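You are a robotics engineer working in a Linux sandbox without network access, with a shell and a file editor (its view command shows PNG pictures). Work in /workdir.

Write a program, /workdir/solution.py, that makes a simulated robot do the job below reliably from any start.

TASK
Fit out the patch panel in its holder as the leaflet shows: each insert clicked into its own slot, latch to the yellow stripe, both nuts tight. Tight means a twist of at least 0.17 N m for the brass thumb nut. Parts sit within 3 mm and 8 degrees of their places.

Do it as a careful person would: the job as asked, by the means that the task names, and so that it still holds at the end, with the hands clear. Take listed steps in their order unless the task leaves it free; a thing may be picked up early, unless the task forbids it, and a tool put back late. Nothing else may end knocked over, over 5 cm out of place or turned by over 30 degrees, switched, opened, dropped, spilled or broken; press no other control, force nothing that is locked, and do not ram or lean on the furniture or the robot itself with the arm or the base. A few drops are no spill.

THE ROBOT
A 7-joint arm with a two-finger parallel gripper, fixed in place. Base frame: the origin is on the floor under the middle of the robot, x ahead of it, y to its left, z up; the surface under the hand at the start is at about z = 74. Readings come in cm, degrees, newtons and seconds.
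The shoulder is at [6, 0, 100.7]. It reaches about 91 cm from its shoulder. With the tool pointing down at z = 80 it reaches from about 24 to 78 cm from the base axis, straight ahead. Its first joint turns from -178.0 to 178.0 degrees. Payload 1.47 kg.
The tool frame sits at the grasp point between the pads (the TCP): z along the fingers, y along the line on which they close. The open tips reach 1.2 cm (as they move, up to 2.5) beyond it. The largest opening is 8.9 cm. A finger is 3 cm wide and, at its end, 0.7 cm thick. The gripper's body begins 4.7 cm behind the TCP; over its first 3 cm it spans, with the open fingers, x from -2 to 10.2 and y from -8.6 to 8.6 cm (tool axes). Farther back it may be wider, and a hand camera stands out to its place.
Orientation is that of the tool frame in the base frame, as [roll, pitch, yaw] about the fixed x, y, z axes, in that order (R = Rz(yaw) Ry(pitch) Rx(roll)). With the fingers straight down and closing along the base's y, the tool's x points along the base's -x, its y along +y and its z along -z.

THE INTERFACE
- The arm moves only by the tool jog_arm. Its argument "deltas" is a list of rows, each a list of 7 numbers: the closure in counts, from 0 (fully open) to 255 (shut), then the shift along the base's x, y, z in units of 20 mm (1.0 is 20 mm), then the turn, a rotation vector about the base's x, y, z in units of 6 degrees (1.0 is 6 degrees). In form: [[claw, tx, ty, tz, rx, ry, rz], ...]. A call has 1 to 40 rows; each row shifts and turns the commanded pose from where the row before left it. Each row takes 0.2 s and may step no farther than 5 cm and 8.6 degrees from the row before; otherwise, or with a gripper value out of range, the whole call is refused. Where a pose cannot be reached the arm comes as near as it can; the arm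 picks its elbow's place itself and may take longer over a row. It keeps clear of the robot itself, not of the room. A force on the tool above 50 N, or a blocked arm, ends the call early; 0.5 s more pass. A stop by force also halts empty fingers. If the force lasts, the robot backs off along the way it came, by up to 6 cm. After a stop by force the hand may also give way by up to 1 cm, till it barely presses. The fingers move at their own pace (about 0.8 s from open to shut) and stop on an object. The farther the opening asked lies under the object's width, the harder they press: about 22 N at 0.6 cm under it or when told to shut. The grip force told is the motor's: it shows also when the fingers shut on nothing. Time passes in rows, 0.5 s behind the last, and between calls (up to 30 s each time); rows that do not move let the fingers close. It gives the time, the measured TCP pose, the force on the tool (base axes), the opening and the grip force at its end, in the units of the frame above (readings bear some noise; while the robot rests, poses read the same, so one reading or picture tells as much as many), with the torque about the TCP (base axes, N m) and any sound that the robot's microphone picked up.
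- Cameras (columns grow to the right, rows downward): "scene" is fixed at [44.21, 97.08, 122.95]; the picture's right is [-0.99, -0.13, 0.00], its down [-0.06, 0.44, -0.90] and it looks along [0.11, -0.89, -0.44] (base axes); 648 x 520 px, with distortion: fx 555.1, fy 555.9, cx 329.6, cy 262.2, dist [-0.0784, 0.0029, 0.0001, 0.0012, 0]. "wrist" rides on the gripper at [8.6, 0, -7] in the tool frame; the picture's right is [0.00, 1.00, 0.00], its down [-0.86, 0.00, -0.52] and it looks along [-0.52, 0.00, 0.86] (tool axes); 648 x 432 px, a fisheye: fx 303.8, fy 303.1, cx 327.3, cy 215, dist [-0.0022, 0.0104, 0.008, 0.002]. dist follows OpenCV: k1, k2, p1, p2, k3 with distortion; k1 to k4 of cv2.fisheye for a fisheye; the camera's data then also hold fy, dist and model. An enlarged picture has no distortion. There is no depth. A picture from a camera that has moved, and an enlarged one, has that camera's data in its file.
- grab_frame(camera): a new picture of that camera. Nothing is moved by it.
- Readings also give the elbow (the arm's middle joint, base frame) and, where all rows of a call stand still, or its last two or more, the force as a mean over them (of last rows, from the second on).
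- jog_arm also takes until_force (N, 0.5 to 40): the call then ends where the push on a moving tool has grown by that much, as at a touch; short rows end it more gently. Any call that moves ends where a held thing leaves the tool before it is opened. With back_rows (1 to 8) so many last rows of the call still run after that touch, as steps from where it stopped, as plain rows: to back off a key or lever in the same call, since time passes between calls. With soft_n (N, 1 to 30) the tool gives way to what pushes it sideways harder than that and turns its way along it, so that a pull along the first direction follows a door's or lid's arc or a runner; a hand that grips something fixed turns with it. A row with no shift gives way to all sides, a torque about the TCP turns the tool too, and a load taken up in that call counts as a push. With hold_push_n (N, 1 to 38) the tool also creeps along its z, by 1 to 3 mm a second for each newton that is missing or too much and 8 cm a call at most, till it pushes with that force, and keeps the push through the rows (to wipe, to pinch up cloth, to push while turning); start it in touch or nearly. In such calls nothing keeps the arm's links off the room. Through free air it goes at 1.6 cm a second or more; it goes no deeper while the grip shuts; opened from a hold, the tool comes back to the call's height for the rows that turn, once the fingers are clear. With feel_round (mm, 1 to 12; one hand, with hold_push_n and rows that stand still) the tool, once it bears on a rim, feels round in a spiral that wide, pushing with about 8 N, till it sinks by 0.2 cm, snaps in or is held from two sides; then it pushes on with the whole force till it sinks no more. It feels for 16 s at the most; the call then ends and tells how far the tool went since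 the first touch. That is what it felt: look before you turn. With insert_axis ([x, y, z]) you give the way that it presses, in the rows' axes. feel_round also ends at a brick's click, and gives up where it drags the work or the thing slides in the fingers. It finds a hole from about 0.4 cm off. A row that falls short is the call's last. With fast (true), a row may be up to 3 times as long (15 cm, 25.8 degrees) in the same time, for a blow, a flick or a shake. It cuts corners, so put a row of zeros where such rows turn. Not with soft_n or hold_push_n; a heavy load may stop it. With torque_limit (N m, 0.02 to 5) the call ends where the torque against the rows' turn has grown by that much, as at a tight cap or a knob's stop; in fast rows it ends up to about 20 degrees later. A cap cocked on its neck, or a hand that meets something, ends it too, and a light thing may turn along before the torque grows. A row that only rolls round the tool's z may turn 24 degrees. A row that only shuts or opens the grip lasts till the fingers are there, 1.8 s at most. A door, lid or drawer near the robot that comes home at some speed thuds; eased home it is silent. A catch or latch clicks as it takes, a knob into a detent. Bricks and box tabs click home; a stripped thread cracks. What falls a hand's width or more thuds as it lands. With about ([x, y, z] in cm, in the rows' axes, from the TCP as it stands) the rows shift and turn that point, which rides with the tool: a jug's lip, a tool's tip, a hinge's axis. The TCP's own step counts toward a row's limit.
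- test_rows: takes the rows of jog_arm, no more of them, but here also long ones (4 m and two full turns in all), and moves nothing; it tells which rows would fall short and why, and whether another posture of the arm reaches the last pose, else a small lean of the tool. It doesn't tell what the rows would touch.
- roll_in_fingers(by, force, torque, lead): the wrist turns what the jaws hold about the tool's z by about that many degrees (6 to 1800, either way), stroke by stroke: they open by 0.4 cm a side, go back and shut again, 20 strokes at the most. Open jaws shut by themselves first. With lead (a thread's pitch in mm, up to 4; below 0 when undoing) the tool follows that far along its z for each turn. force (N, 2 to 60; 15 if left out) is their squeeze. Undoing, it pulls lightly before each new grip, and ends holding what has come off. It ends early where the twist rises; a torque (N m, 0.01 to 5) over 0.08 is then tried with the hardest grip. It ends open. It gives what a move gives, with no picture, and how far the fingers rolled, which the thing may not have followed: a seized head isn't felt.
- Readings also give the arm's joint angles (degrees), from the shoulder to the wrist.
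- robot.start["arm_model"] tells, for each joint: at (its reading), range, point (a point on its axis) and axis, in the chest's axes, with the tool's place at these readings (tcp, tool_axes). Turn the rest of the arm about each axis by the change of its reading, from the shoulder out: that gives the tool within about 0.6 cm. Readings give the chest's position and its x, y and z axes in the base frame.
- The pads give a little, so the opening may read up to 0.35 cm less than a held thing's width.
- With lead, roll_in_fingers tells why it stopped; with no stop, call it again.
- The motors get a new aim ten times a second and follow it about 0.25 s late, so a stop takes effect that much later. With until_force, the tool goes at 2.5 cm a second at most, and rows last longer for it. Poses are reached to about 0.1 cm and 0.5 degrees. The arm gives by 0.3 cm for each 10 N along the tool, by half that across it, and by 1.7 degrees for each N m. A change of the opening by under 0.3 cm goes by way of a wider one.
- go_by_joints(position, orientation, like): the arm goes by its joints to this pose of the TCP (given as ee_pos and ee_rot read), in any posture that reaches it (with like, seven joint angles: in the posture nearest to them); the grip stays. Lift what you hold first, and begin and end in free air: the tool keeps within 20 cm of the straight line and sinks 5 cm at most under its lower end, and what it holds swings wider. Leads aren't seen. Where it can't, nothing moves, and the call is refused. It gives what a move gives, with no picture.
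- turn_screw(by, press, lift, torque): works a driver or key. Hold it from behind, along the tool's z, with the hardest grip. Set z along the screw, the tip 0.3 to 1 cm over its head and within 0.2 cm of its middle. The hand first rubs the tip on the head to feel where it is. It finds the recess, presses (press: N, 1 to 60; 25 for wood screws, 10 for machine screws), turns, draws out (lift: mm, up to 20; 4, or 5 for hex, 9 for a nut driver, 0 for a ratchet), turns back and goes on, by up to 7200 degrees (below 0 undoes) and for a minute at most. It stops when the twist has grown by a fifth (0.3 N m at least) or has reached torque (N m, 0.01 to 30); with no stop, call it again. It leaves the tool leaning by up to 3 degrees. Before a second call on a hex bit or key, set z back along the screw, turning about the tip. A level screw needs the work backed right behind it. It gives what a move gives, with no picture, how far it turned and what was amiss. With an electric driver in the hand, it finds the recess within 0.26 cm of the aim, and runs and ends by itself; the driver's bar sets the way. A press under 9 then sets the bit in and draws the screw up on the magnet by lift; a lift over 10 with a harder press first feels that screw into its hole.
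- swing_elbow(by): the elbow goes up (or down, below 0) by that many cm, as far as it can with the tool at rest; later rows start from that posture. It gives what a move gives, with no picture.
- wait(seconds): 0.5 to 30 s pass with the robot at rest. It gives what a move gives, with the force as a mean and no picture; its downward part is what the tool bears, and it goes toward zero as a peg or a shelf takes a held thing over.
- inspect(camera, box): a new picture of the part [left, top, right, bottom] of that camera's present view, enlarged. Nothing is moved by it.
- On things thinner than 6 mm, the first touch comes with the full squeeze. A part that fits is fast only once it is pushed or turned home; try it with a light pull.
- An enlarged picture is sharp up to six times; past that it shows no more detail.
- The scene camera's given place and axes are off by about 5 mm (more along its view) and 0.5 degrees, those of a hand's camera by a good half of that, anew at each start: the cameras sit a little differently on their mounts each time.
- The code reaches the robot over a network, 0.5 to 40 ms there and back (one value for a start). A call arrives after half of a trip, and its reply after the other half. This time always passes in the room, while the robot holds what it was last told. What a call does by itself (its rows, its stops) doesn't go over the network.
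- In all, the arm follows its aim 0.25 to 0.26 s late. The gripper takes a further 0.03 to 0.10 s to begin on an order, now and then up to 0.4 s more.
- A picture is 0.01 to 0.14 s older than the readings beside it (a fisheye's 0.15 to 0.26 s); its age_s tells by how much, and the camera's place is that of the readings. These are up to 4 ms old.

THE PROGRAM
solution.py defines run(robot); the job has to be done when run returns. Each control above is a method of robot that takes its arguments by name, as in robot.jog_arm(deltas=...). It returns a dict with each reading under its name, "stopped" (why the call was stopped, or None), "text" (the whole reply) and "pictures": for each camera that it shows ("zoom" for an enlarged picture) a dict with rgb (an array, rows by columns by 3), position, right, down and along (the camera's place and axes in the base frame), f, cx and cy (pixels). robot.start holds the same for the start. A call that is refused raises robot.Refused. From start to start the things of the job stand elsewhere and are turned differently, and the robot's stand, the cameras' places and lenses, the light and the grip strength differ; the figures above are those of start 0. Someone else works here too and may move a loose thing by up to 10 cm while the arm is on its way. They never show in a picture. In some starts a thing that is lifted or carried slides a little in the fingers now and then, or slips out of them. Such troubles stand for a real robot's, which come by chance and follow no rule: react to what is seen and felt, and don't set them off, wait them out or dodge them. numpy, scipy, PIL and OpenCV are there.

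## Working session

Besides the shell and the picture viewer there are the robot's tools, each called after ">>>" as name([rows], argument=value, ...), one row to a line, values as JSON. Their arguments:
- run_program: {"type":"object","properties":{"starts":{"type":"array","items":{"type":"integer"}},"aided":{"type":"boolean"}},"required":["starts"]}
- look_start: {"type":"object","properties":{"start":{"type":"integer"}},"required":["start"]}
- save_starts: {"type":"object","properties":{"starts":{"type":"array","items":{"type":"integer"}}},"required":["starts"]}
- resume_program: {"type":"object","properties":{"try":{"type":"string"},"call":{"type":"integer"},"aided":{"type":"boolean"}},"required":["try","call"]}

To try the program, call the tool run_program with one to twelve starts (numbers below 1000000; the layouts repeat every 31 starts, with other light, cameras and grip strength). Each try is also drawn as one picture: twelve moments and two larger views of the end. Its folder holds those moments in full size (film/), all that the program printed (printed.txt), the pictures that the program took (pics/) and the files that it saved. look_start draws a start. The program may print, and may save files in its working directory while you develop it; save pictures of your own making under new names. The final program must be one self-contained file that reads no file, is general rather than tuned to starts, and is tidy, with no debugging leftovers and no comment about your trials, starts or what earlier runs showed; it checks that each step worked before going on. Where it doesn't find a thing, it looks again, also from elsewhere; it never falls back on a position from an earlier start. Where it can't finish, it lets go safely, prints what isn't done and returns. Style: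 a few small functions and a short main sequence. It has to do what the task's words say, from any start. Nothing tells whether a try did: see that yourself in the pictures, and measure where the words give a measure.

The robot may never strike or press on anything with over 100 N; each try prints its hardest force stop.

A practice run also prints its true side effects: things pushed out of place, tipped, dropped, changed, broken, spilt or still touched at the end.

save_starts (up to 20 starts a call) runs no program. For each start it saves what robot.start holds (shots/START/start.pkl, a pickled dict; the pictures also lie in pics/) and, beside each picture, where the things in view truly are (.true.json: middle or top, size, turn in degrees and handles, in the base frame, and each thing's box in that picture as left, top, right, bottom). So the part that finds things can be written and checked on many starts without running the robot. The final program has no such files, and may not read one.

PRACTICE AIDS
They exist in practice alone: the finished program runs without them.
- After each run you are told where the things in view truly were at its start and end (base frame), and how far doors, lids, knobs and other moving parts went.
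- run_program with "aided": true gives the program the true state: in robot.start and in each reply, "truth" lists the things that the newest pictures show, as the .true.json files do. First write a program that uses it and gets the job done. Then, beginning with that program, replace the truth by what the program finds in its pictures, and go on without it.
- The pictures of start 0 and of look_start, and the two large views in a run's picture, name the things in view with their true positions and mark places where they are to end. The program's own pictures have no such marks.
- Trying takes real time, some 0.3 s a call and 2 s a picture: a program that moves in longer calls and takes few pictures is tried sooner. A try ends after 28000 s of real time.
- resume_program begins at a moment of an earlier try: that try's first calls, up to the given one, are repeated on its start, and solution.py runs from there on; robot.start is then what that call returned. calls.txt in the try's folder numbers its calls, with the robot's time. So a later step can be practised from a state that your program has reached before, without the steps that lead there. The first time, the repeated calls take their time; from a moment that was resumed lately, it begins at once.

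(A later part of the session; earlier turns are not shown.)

View /workdir/tmp/sc0.png

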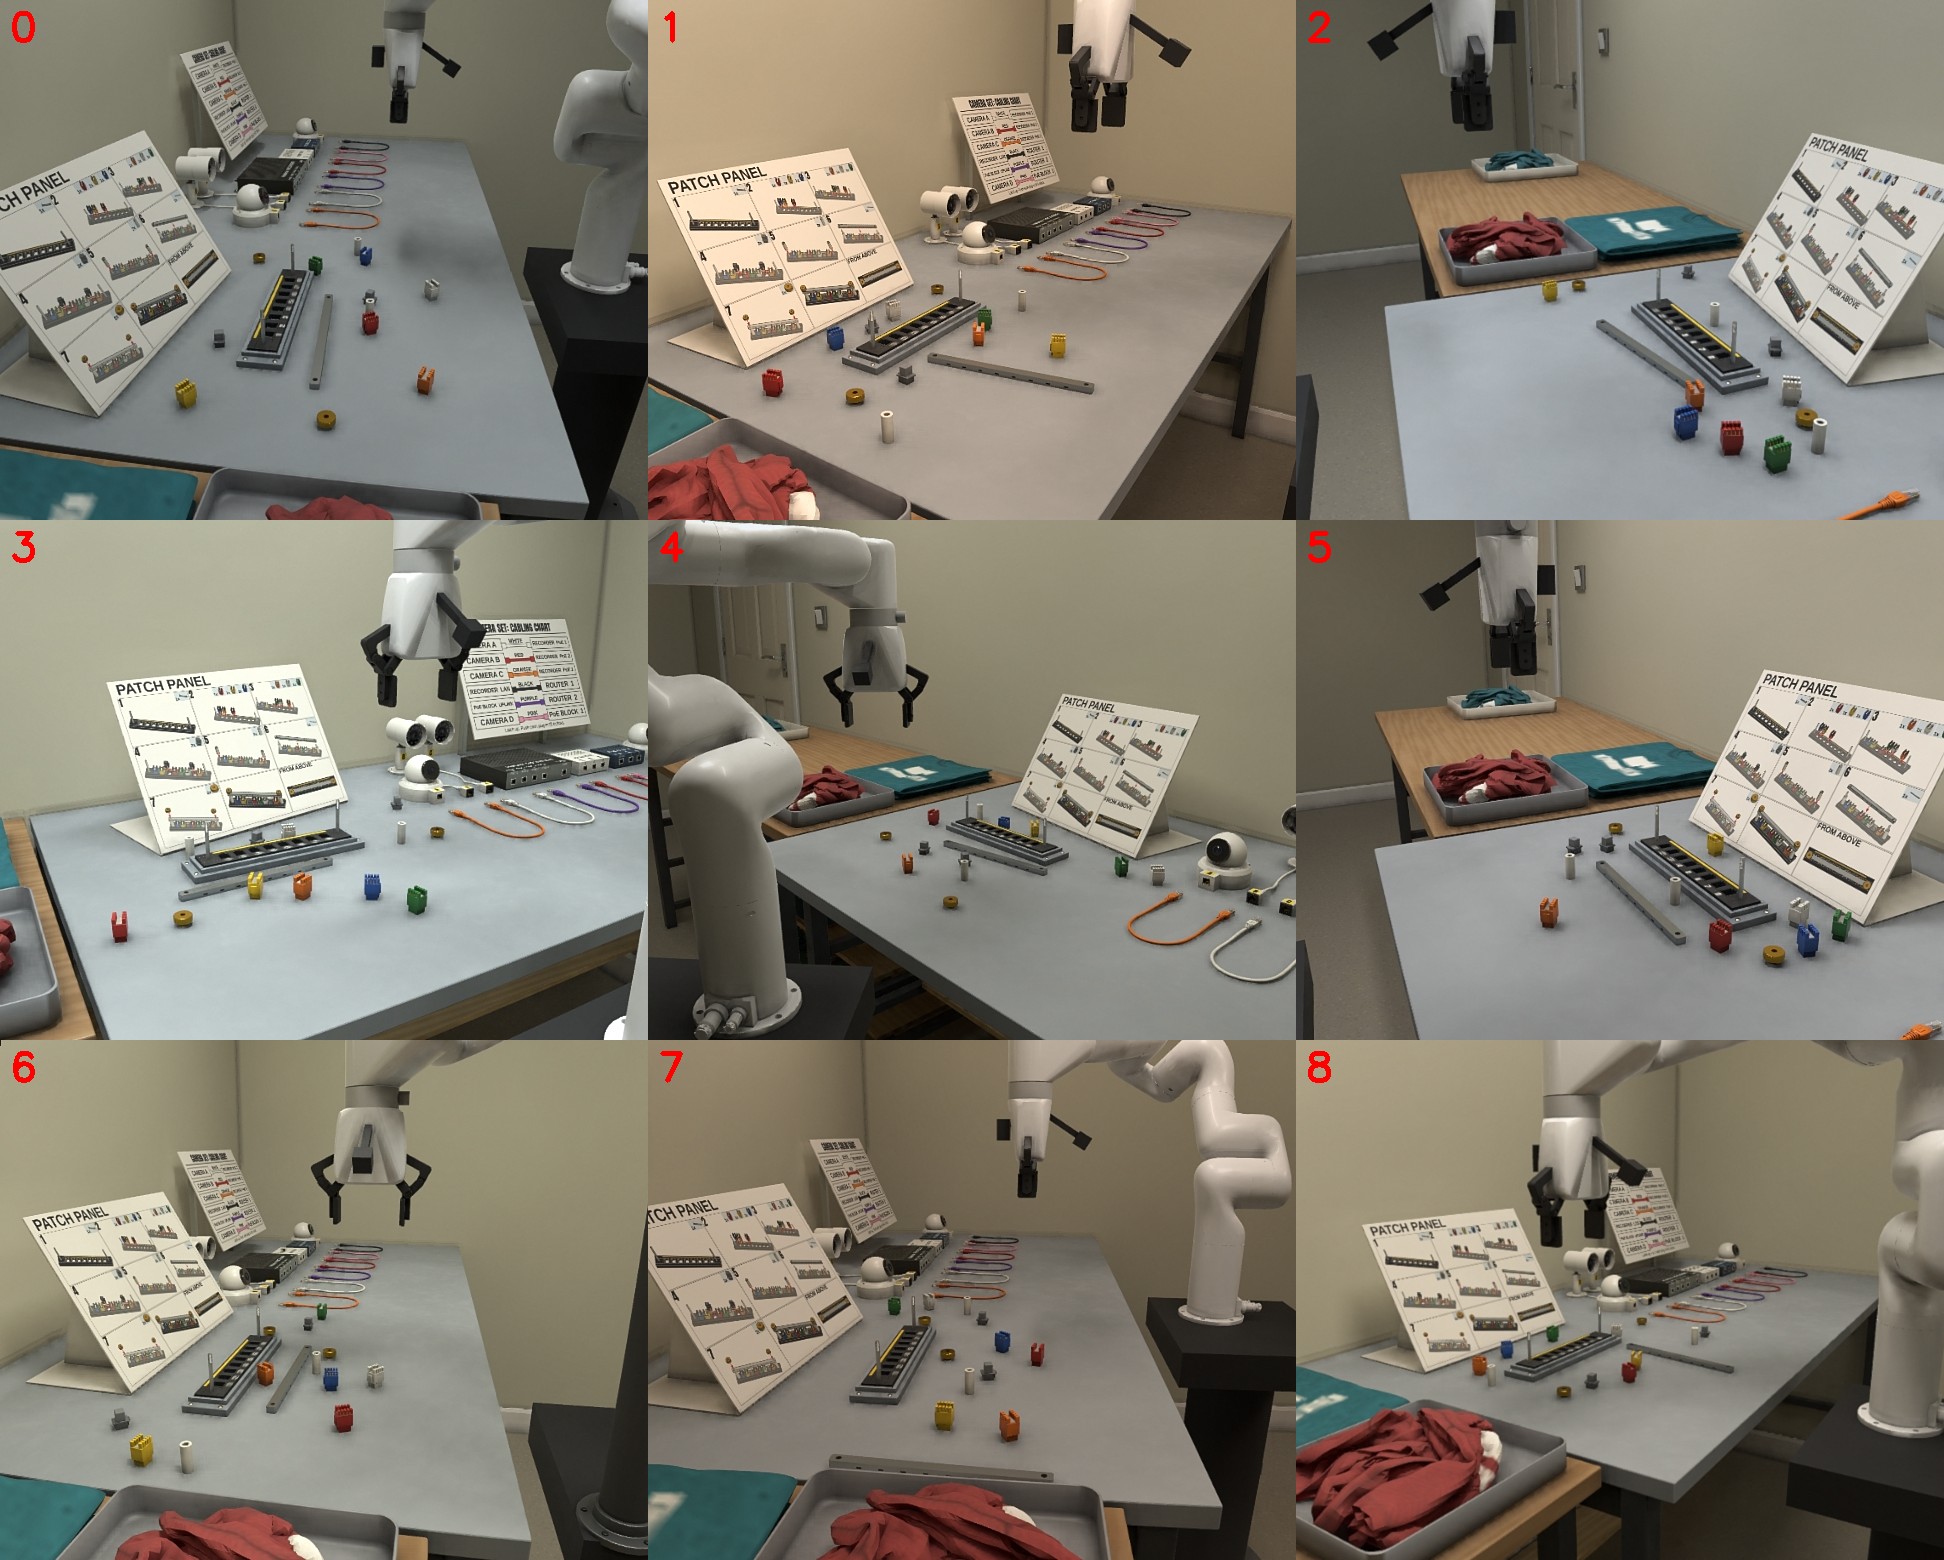

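View /workdir/tmp/wr0.png

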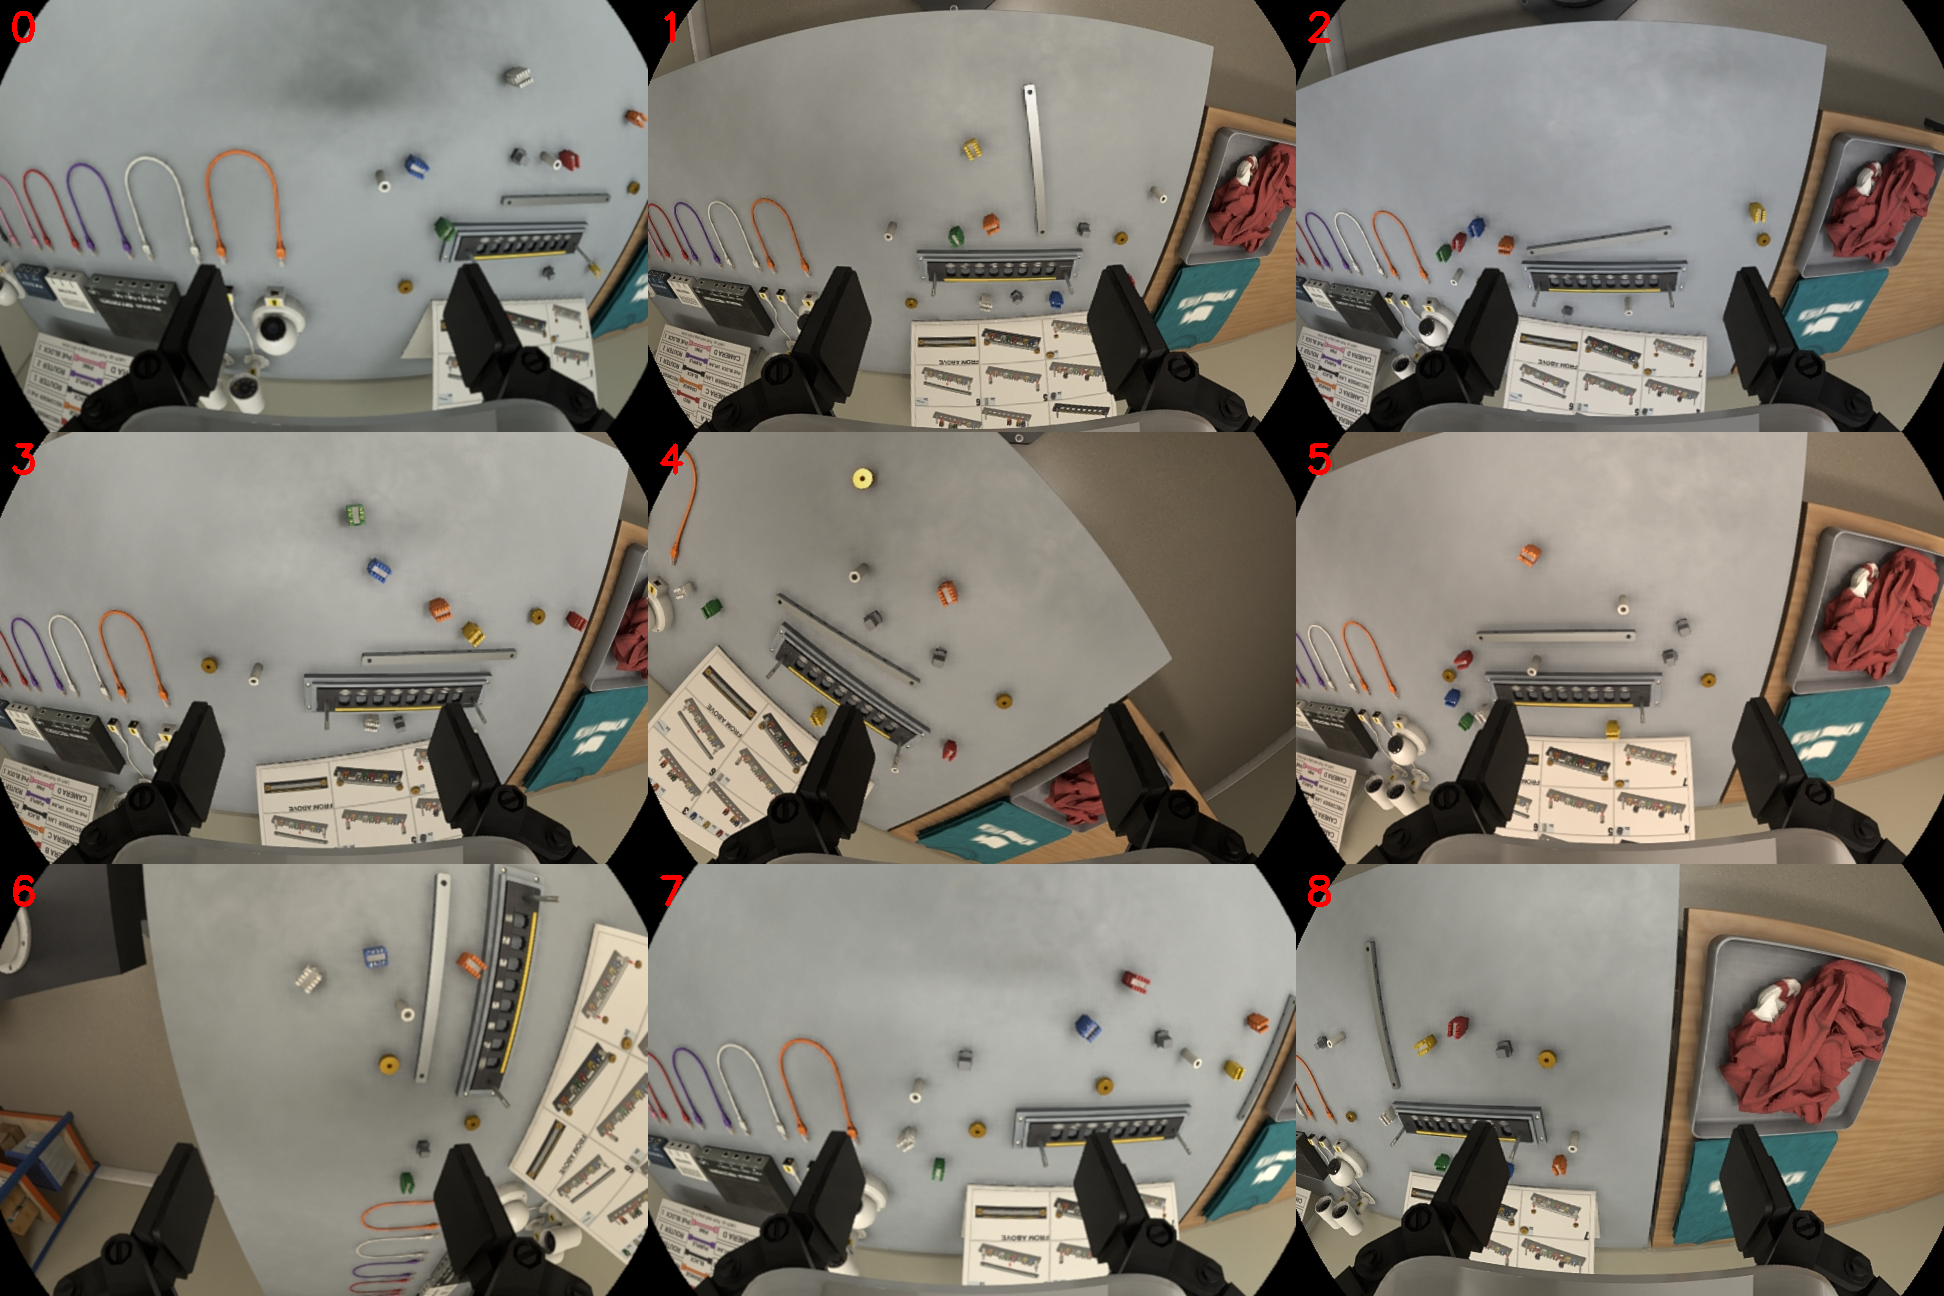

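```bash
cd /workdir; grep -E 'patch panel|^[0-9]' tmp/survey.txt | cut -c1-90; awk '/^   /{ $0=$0; sub(/\[.*/,""); print}' tmp/survey.txt | sort | uniq -c
```

```text
0 [45.15, -10.34, 102.04] [180.0, 0.0, -179.9] [ 44.21  97.08 122.95] [-100.5, -47.0, 62.7
1 [45.53, 6.66, 108.86] [-180.0, 0.0, 180.0] [ 15.07  82.57 114.32] [87.1, -35.7, -56.2, 1
    patch panel [72.5, 11.0, 78.6] [25.4, 4.4, 6.8] -90.0 0 {'foot_top_z': [75.2, 82.0]}
2 [39.21, 14.44, 107.11] [180.0, 0.0, 180.0] [ 27.91 -63.07 113.04] [72.4, -30.4, -37.3, 1
    patch panel [67.5, 11.0, 78.6] [25.4, 4.4, 6.8] -90.0 0 {'foot_top_z': [75.2, 82.0]}
3 [47.34, -0.38, 102.07] [-179.9, 0.0, 180.0] [-19.19  51.52 114.8 ] [83.4, -41.5, -64.0, 
    patch panel [67.5, 11.0, 78.6] [25.4, 4.4, 6.8] -90.0 0 {'foot_top_z': [75.2, 82.0]}
4 [45.46, -8.84, 102.65] [-180.0, 0.0, -180.0] [-59.67 -31.51 119.41] [-98.6, -47.3, 62.1,
    patch panel [66.1, -29.4, 78.6] [25.4, 4.4, 6.8] -135.0 0 {'foot_top_z': [75.2, 82.0]}
5 [45.09, 24.94, 105.39] [180.0, 0.0, -180.0] [ 23.48 -54.28 113.32] [32.4, -3.1, 0.1, 106
    patch panel [67.5, 16.0, 78.6] [25.4, 4.4, 6.8] -90.0 0 {'foot_top_z': [75.2, 82.0]}
6 [20.32, 46.69, 100.15] [-180.0, 0.0, -180.0] [-59.76  38.52 110.54] [70.0, 2.4, 3.0, 108
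    patch panel [19.0, 67.5, 78.6] [25.4, 4.4, 6.8] 0.0 0 {'foot_top_z': [75.2, 82.0]}
7 [43.19, 10.66, 100.09] [180.0, 0.0, -180.0] [ 40.14 114.23 108.99] [90.4, -40.4, -58.8, 
    patch panel [62.5, 31.0, 78.6] [25.4, 4.4, 6.8] -90.0 0 {'foot_top_z': [75.2, 82.0]}
8 [45.77, 27.51, 102.5] [180.0, 0.0, -180.0] [ -6.08  97.51 113.22] [31.2, 1.0, 3.4, 106.2
    patch panel [67.5, 1.0, 78.6] [25.4, 4.4, 6.8] -90.0 0 {'foot_top_z': [75.2, 82.0]}
9 [46.27, -16.74, 108.58] [180.0, 0.0, -180.0] [-11.08  72.75 116.46] [-52.4, -9.3, 27.1, 
10 [40.94, -34.28, 105.35] [180.0, 0.0, -180.0] [  7.79  76.74 110.46] [-57.9, 2.0, 13.7, 
11 [45.79, 0.92, 108.77] [-180.0, 0.0, 180.0] [ 14.42  87.81 117.9 ] [82.0, -39.4, -56.5, 
    patch panel [67.5, 21.0, 78.6] [25.4, 4.4, 6.8] -90.0 0 {'foot_top_z': [75.2, 82.0]}
12 [45.27, 9.7, 98.98] [180.0, 0.0, -180.0] [  9.66 -49.85 115.94] [94.0, -40.4, -64.3, 12
    patch panel [67.5, 21.0, 78.6] [25.4, 4.4, 6.8] -90.0 0 {'foot_top_z': [75.2, 82.0]}
13 [45.53, -8.34, 106.4] [-180.0, 0.0, -179.9] [ -2.73  81.12 127.12] [-97.3, -44.1, 59.6,
    patch panel [62.5, 16.0, 78.6] [25.4, 4.4, 6.8] -90.0 0 {'foot_top_z': [75.2, 82.0]}
14 [43.56, -15.02, 104.53] [180.0, 0.0, -180.0] [ 13.82 -59.57 105.95] [-45.7, -15.6, 20.9
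15 [36.58, 28.36, 109.42] [-180.0, 0.0, -180.0] [  0.28 -53.13 105.34] [41.0, -11.8, 1.6, 
    patch panel [62.5, 16.0, 78.6] [25.4, 4.4, 6.8] -90.0 0 {'foot_top_z': [75.2, 82.0]}
16 [41.62, 20.24, 106.44] [-180.0, 0.0, 180.0] [-23.86 -76.98 129.31] [65.2, -16.1, -30.8,
    patch panel [67.5, 11.0, 78.6] [25.4, 4.4, 6.8] -90.0 0 {'foot_top_z': [75.2, 82.0]}
17 [41.64, 20.18, 102.97] [180.0, 0.0, -180.0] [  5.83 -48.32 130.1 ] [65.0, -15.9, -31.5,
    patch panel [62.5, 26.0, 78.6] [25.4, 4.4, 6.8] -90.0 0 {'foot_top_z': [75.2, 82.0]}
18 [41.79, 33.26, 107.07] [180.0, 0.0, -180.0] [ 23.21  95.09 127.04] [41.1, 1.8, 1.8, 97.
    patch panel [67.5, 21.0, 78.6] [25.4, 4.4, 6.8] -90.0 0 {'foot_top_z': [75.2, 82.0]}
19 [25.6, 43.87, 103.49] [-180.0, 0.0, 180.0] [-11.96  69.85 113.32] [64.1, 0.2, 1.8, 105.
20 [43.27, 31.28, 104.18] [180.0, 0.0, 180.0] [ 18.7   80.06 122.58] [37.9, 1.4, 2.1, 103.
    patch panel [67.5, 16.0, 78.6] [25.4, 4.4, 6.8] -90.0 0 {'foot_top_z': [75.2, 82.0]}
21 [42.43, -1.64, 102.03] [-179.9, 0.1, 180.0] [-31.6  103.75 131.35] [76.3, -51.7, -55.4,
22 [44.83, 11.53, 101.64] [180.0, 0.0, -180.0] [ -2.9   74.76 114.69] [96.3, -39.7, -62.0,
    patch panel [62.5, 11.0, 78.6] [25.4, 4.4, 6.8] -90.0 0 {'foot_top_z': [75.2, 82.0]}
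23 [30.9, 32.55, 106.72] [180.0, 0.0, 180.0] [ 36.05 -55.1  110.19] [51.2, -13.5, 1.2, 114
24 [15.75, 33.98, 108.28] [-180.0, 0.0, -179.9] [ 18.61  94.33 124.19] [73.3, -24.2, 0.5, 
25 [47.32, -21.19, 103.07] [180.0, 0.0, 180.0] [ -9.24 -89.44 118.92] [-27.5, -2.8, 0.3, 1
26 [45.38, -24.68, 102.63] [180.0, 0.0, -180.0] [  1.99 -61.31 112.05] [-32.0, -2.6, -0.1,
27 [46.06, -4.86, 108.76] [-180.0, 0.0, -179.9] [  3.1  -44.63 117.54] [-95.2, -45.4, 58.4
28 [45.46, 8.72, 103.44] [180.0, 0.0, -180.0] [-17.79  59.04 120.22] [93.9, -41.4, -60.9, 
    patch panel [67.5, 11.0, 78.6] [25.4, 4.4, 6.8] -90.0 0 {'foot_top_z': [75.2, 82.0]}
29 [44.6, -12.5, 105.33] [-180.0, 0.0, -179.9] [  2.7  -65.28 106.5 ] [-101.9, -42.7, 60.3
30 [30.49, 29.73, 99.61] [180.0, 0.0, -180.0] [ 19.48  90.22 121.09] [49.8, -17.3, 0.6, 12
    patch panel [62.5, 21.0, 78.6] [25.4, 4.4, 6.8] -90.0 0 {'foot_top_z': [75.2, 82.0]}
     62     blank insert 
     31     blue keystone jack 
     62     brass thumb nut 
     31     cable bar 
     31     green keystone jack 
      1     grey washing basket 
     62     long spacer 
     31     orange keystone jack 
     19     patch panel 
     31     red keystone jack 
      2     red t-shirt 
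     31     white keystone jack 
     31     yellow keystone jack 
```

View /workdir/tmp/wr1.png

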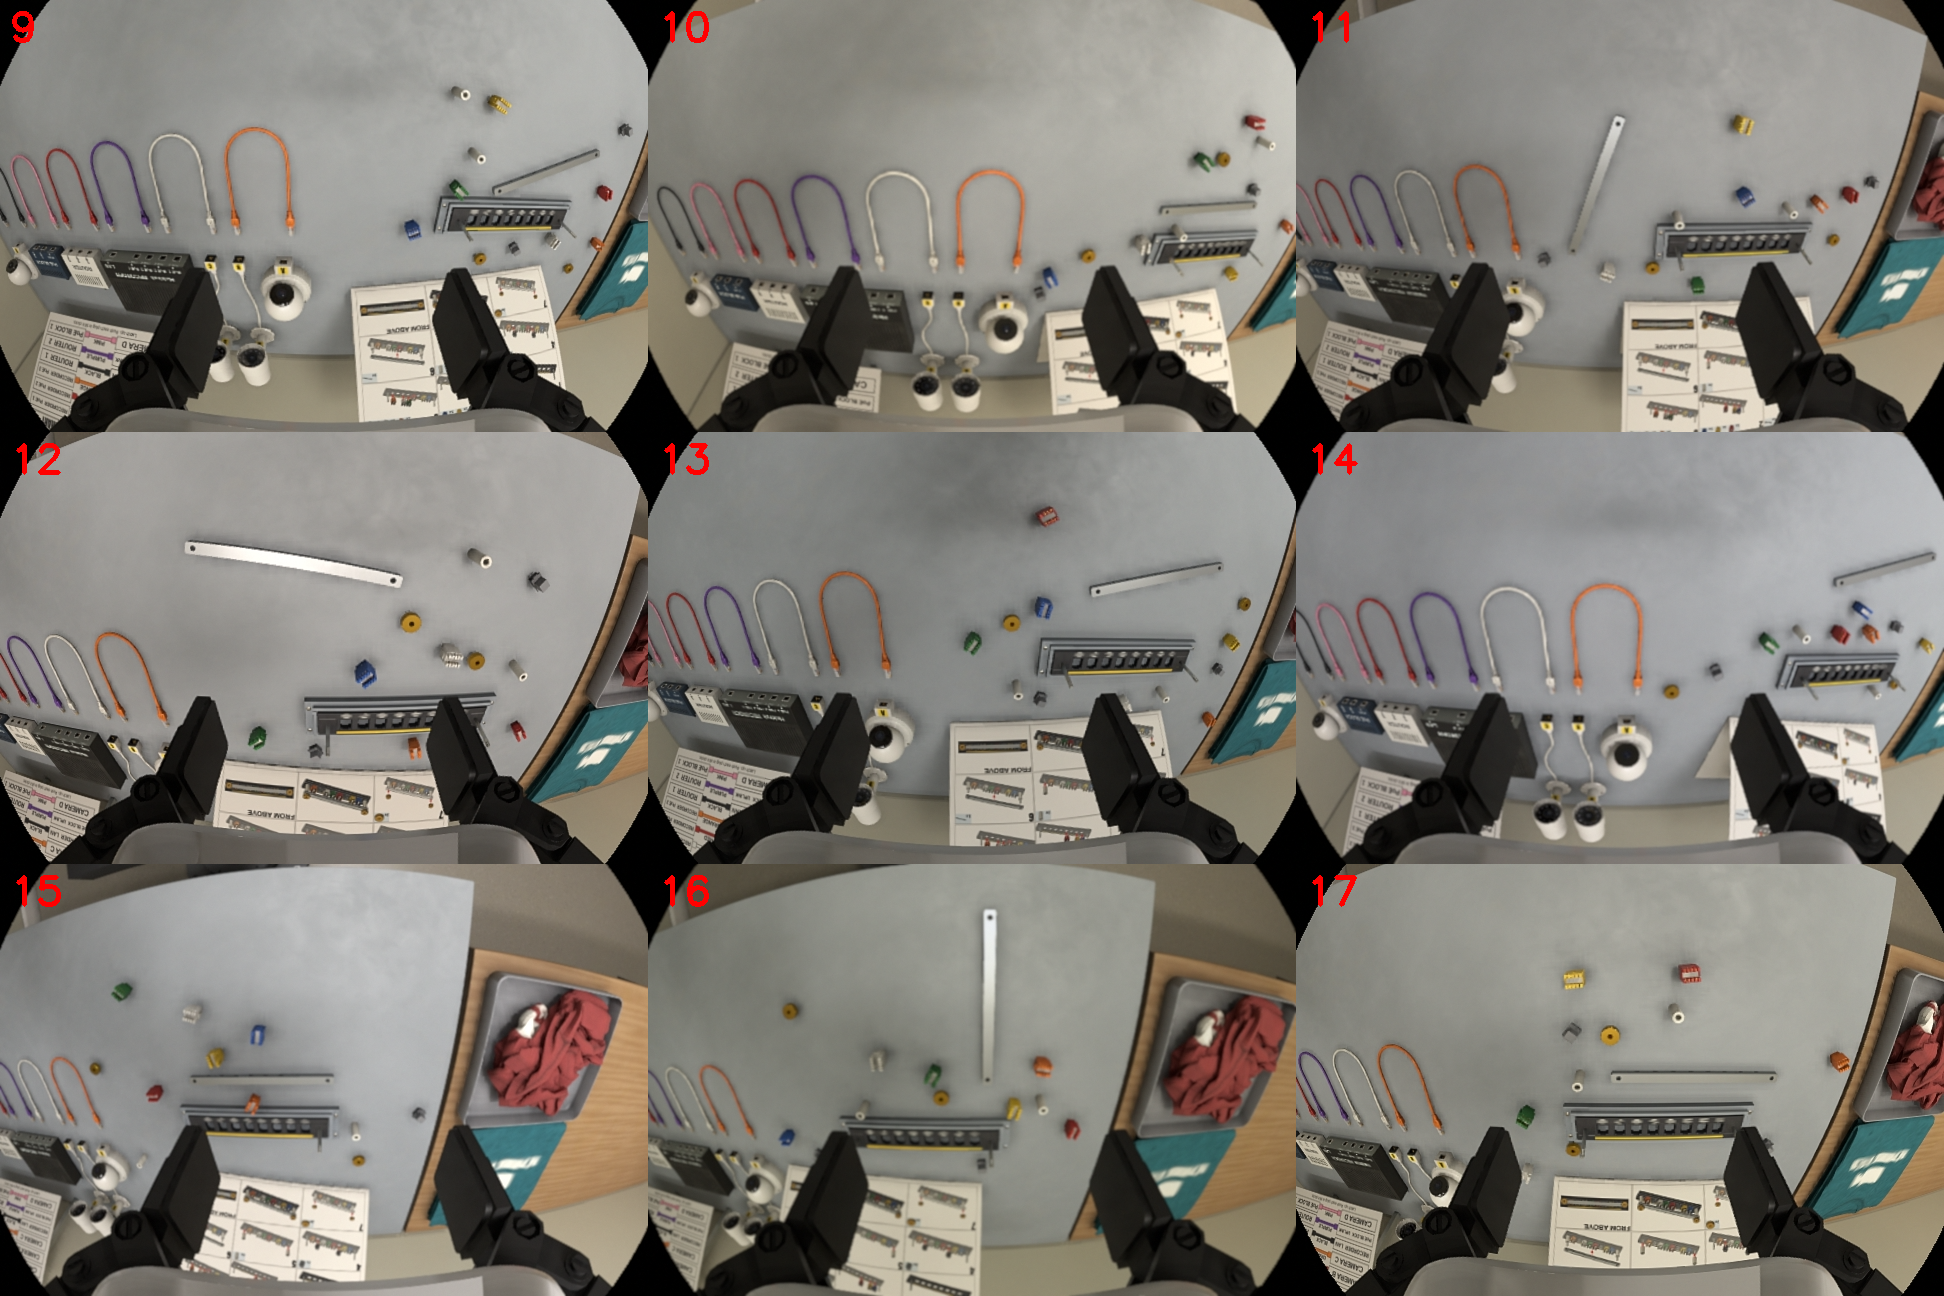

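View /workdir/tmp/sc2.png

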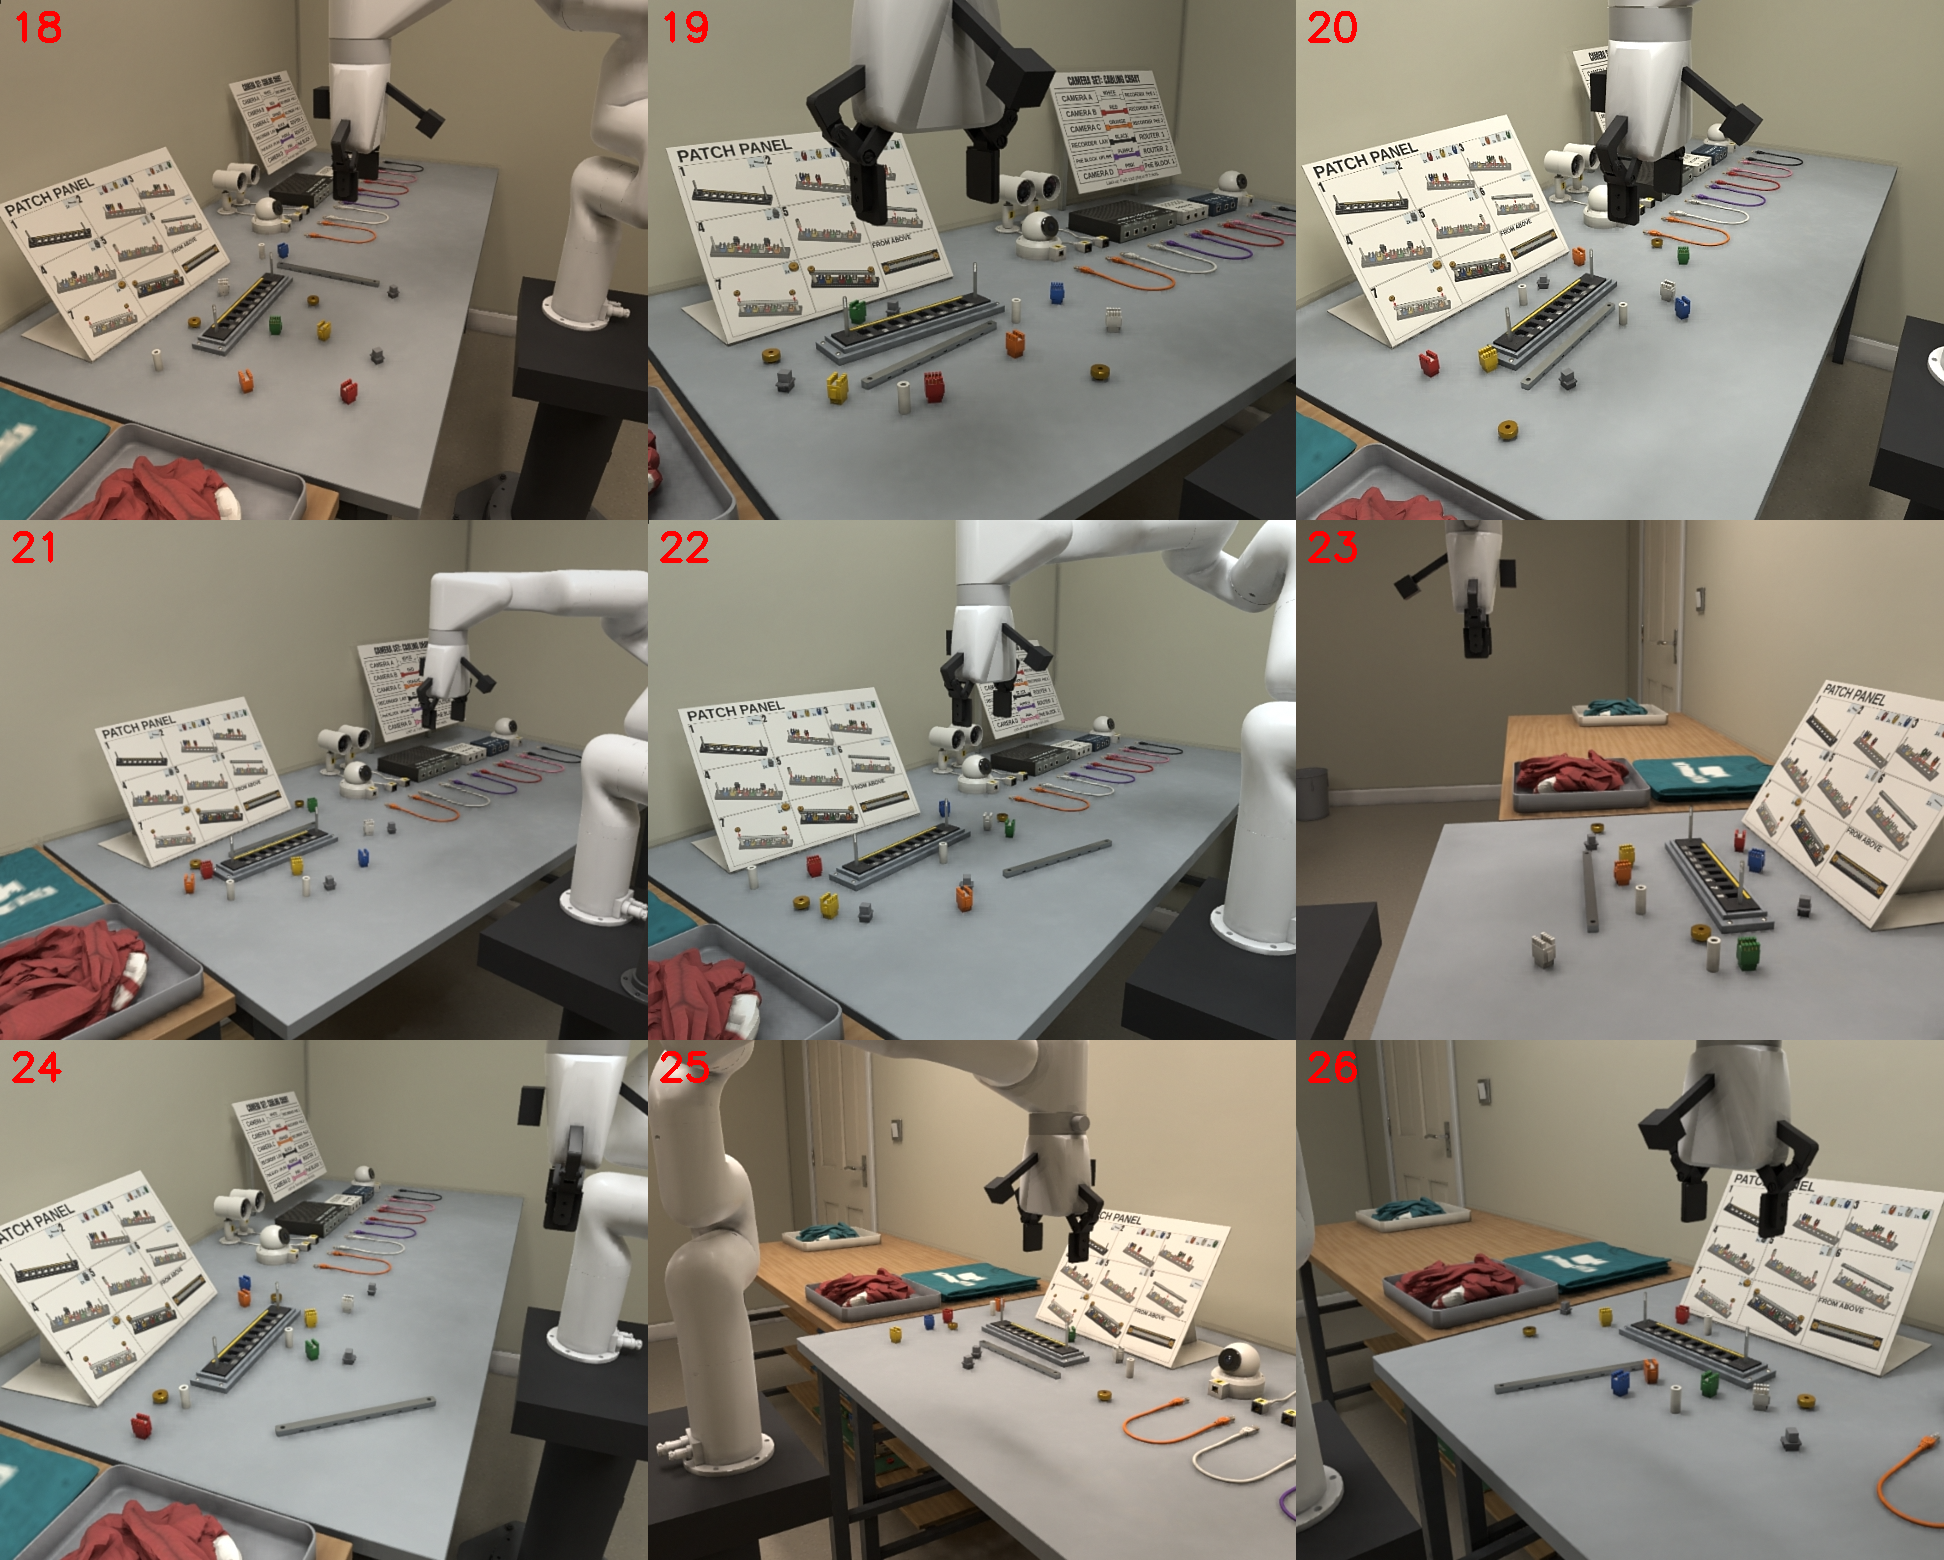

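```bash
cd /workdir; cat > lib0.py <<'E'
import numpy as np, cv2, pickle
from scipy.spatial.transform import Rotation as Rot
def down(yaw):
    return Rot.from_euler('xyz',[180,0,yaw],degrees=True).as_matrix()
class Arm:
    def __init__(s,robot):
        s.robot=robot; s.r=robot.start; s.claw=0
    @property
    def p(s): return np.array(s.r['ee_pos'],float)
    @property
    def R(s): return Rot.from_euler('xyz',s.r['ee_rot'],degrees=True).as_matrix()
    def move(s,p=None,R=None,step=4.0,claw=None,**kw):
        if claw is not None: s.claw=claw
        d=np.zeros(3) if p is None else np.array(p,float)-s.p
        w=np.zeros(3) if R is None else np.degrees(Rot.from_matrix(R@s.R.T).as_rotvec())
        n=int(max(1,np.ceil(np.linalg.norm(d)/step),np.ceil(np.linalg.norm(w)/8)))
        rows=[[s.claw,*(d/n/2),*(w/n/6)] for _ in range(n)]
        s.r=s.robot.jog_arm(deltas=[[float(x) for x in r] for r in rows],**kw)
        return s.r
    def show(s,tag=''):
        print(tag,s.r['text'].replace('\n',' | '))
E
cat lib0.py > solution.py; cat >> solution.py <<'E'
def run(robot):
    a=Arm(robot)
    print(robot.start.keys())
    for t in robot.start['truth']: print(t)
    z=robot.inspect(camera='scene',box=[0,140,270,380])
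    print(z['text']); print({k:v for k,v in z['pictures']['zoom'].items() if k!='rgb'},z['pictures']['zoom']['rgb'].shape)
    a.move([70,11,100],down(180)); a.show()
    print(a.r.keys(), a.r.get('pictures',{}).keys())
    g=robot.grab_frame(camera='wrist'); print(g['text'],g.keys())
    R=Rot.from_euler('y',-35,degrees=True).as_matrix()@down(180)
    a.move([72,11,100],R); a.show()
    g=robot.grab_frame(camera='wrist')
    for b in ([170,100,490,330],[170,100,330,210],[320,100,480,210],[170,200,330,310],[320,200,480,310]):
        z=robot.inspect(camera='wrist',box=b)
        print(z['text']); print({k:v for k,v in z['pictures']['zoom'].items() if k!='rgb'},z['pictures']['zoom']['rgb'].shape)
E
```

```text
(no output)
```

>>> run_program(starts=[1], aided=true)

```text
start 1: the program ran to its end; ended at 4 s after 10 calls; force stops 0; side effects: none; picture: runs/004_start1/film.png
truly, at the start (base frame, cm): cable bar middle [53.7, 15.7, 74.5], turned 9.0 degrees; long spacer middle [57.1, 37.0, 75.8], turned -138.0 degrees; long spacer middle [64.0, -7.2, 75.8], turned -107.0 degrees; blue keystone jack middle [80.4, 22.1, 75.6], turned 165.0 degrees; yellow keystone jack middle [50.5, 6.3, 75.6], turned -64.0 degrees; blank insert middle [80.0, 14.5, 75.2], turned -41.0 degrees; red keystone jack middle [76.9, 37.1, 75.6], turned 110.0 degrees; green keystone jack middle [65.0, 3.5, 75.6], turned 117.0 degrees; white keystone jack middle [80.5, 8.4, 75.6], turned 161.0 degrees; blank insert middle [64.5, 24.7, 75.2], turned -94.0 degrees; orange keystone jack middle [62.7, 9.1, 75.6], turned 30.0 degrees; brass thumb nut middle [66.5, 32.5, 74.7], turned -169.0 degrees; brass thumb nut middle [82.0, -6.3, 74.7], turned 70.0 degrees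; patch panel middle [72.5, 11.0, 78.6], turned -90.0 degrees
truly, at the end (base frame, cm): cable bar middle [53.7, 15.7, 74.5], turned 9.0 degrees; long spacer middle [57.1, 37.0, 75.8], turned -138.0 degrees; long spacer middle [64.0, -7.2, 75.8], turned -107.0 degrees; blue keystone jack middle [80.4, 22.1, 75.6], turned 165.0 degrees; yellow keystone jack middle [50.5, 6.3, 75.6], turned -64.0 degrees; blank insert middle [80.0, 14.5, 75.2], turned -41.0 degrees; red keystone jack middle [76.9, 37.1, 75.6], turned 110.0 degrees; green keystone jack middle [65.0, 3.5, 75.6], turned 117.0 degrees; white keystone jack middle [80.5, 8.4, 75.6], turned 161.0 degrees; blank insert middle [64.5, 24.7, 75.2], turned -94.0 degrees; orange keystone jack middle [62.7, 9.1, 75.6], turned 30.0 degrees; brass thumb nut middle [66.5, 32.5, 74.7], turned -169.0 degrees; brass thumb nut middle [82.0, -6.3, 74.7], turned 70.0 degrees; patch panel middle [72.5, 11.0, 78.6], turned -90.0 degrees; patch panel leaflet middle [96.8, 14.3, 87.3], turned -87.0 degrees
117.6, 54.5, -44.2, 93.6, -152.6] | elbow: [30.83, -3.38, 116.72] | joints allow a turn about the tool's z of: [330.0, -20.0] | chest position: [-0.0, 0.01, 100.7] | chest axes: [[1.0, 0.0001, 0.0], [-0.0001, 1.0, 0.0], [0.0, 0.0, 1.0]]
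dict_keys(['stopped', 'text', 'time_s', 'ee_pos', 'ee_rot', 'ft_force', 'ft_torque', 'width', 'gripper_force', 'joint angles', 'elbow', "joints allow a turn about the tool's z of", 'chest position', 'chest axes', 'truth', 'pictures']) dict_keys([])
taken dict_keys(['stopped', 'text', 'taken', 'truth', 'pictures'])
 time_s: 3.6 | ee_pos: [72.08, 11.03, 100.02] | ee_rot: [-179.9, 35.0, -179.9] | ft_force: [0.5, 0.8, -0.5] | ft_torque: [-0.01, -0.03, -0.02] | width: 8.88 | gripper_force: 0.0 | joint angles: [135.9, -34.3, -113.2, 100.0, -61.3, 41.5, -131.5] | elbow: [22.48, -9.29, 123.82] | joints allow a turn about the tool's z of: [320.0, -50.0] | chest position: [-0.01, -0.0, 100.7] | chest axes: [[1.0, 0.0, 0.0], [0.0, 1.0, 0.0], [0.0, 0.0, 1.0]]
1.74 times; it has an f, cx and cy of its own
{'position': array([ 61.  ,  11.04, 100.81]), 'right': array([-9.0e-04,  1.0e+00, -1.5e-03]), 'down': array([0.4028, 0.0017, 0.9153]), 'along': array([ 9.153e-01,  3.000e-04, -4.028e-01]), 'f': 527.4, 'cx': 317.2, 'cy': 323.8, 'age_s': 0.189} (648, 648, 3)
3.49 times; it has an f, cx and cy of its own
{'position': array([ 61.  ,  11.05, 100.81]), 'right': array([-0.0012,  1.    , -0.0014]), 'down': array([0.4029, 0.0017, 0.9152]), 'along': array([ 9.152e-01,  5.000e-04, -4.029e-01]), 'f': 1060.2, 'cx': 637.9, 'cy': 566.4, 'age_s': 0.209} (648, 648, 3)
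3.52 times; it has an f, cx and cy of its own
{'position': array([ 61.  ,  11.05, 100.81]), 'right': array([-0.0012,  1.    , -0.0014]), 'down': array([0.4028, 0.0017, 0.9153]), 'along': array([ 9.153e-01,  6.000e-04, -4.028e-01]), 'f': 1069.6, 'cx': 27.1, 'cy': 567.1, 'age_s': 0.196} (648, 648, 3)
3.55 times; it has an f, cx and cy of its own
{'position': array([ 61.  ,  11.05, 100.82]), 'right': array([-0.0013,  1.    , -0.0013]), 'down': array([0.4027, 0.0017, 0.9153]), 'along': array([ 9.153e-01,  7.000e-04, -4.027e-01]), 'f': 1079.2, 'cx': 637.7, 'cy': 160.2, 'age_s': 0.206} (648, 648, 3)
3.58 times; it has an f, cx and cy of its own
{'position': array([ 61.  ,  11.06, 100.84]), 'right': array([-0.0013,  1.    , -0.0012]), 'down': array([0.4023, 0.0015, 0.9155]), 'along': array([ 9.155e-01,  8.000e-04, -4.023e-01]), 'f': 1088.1, 'cx': 27.0, 'cy': 159.7, 'age_s': 0.179} (648, 648, 3)
```

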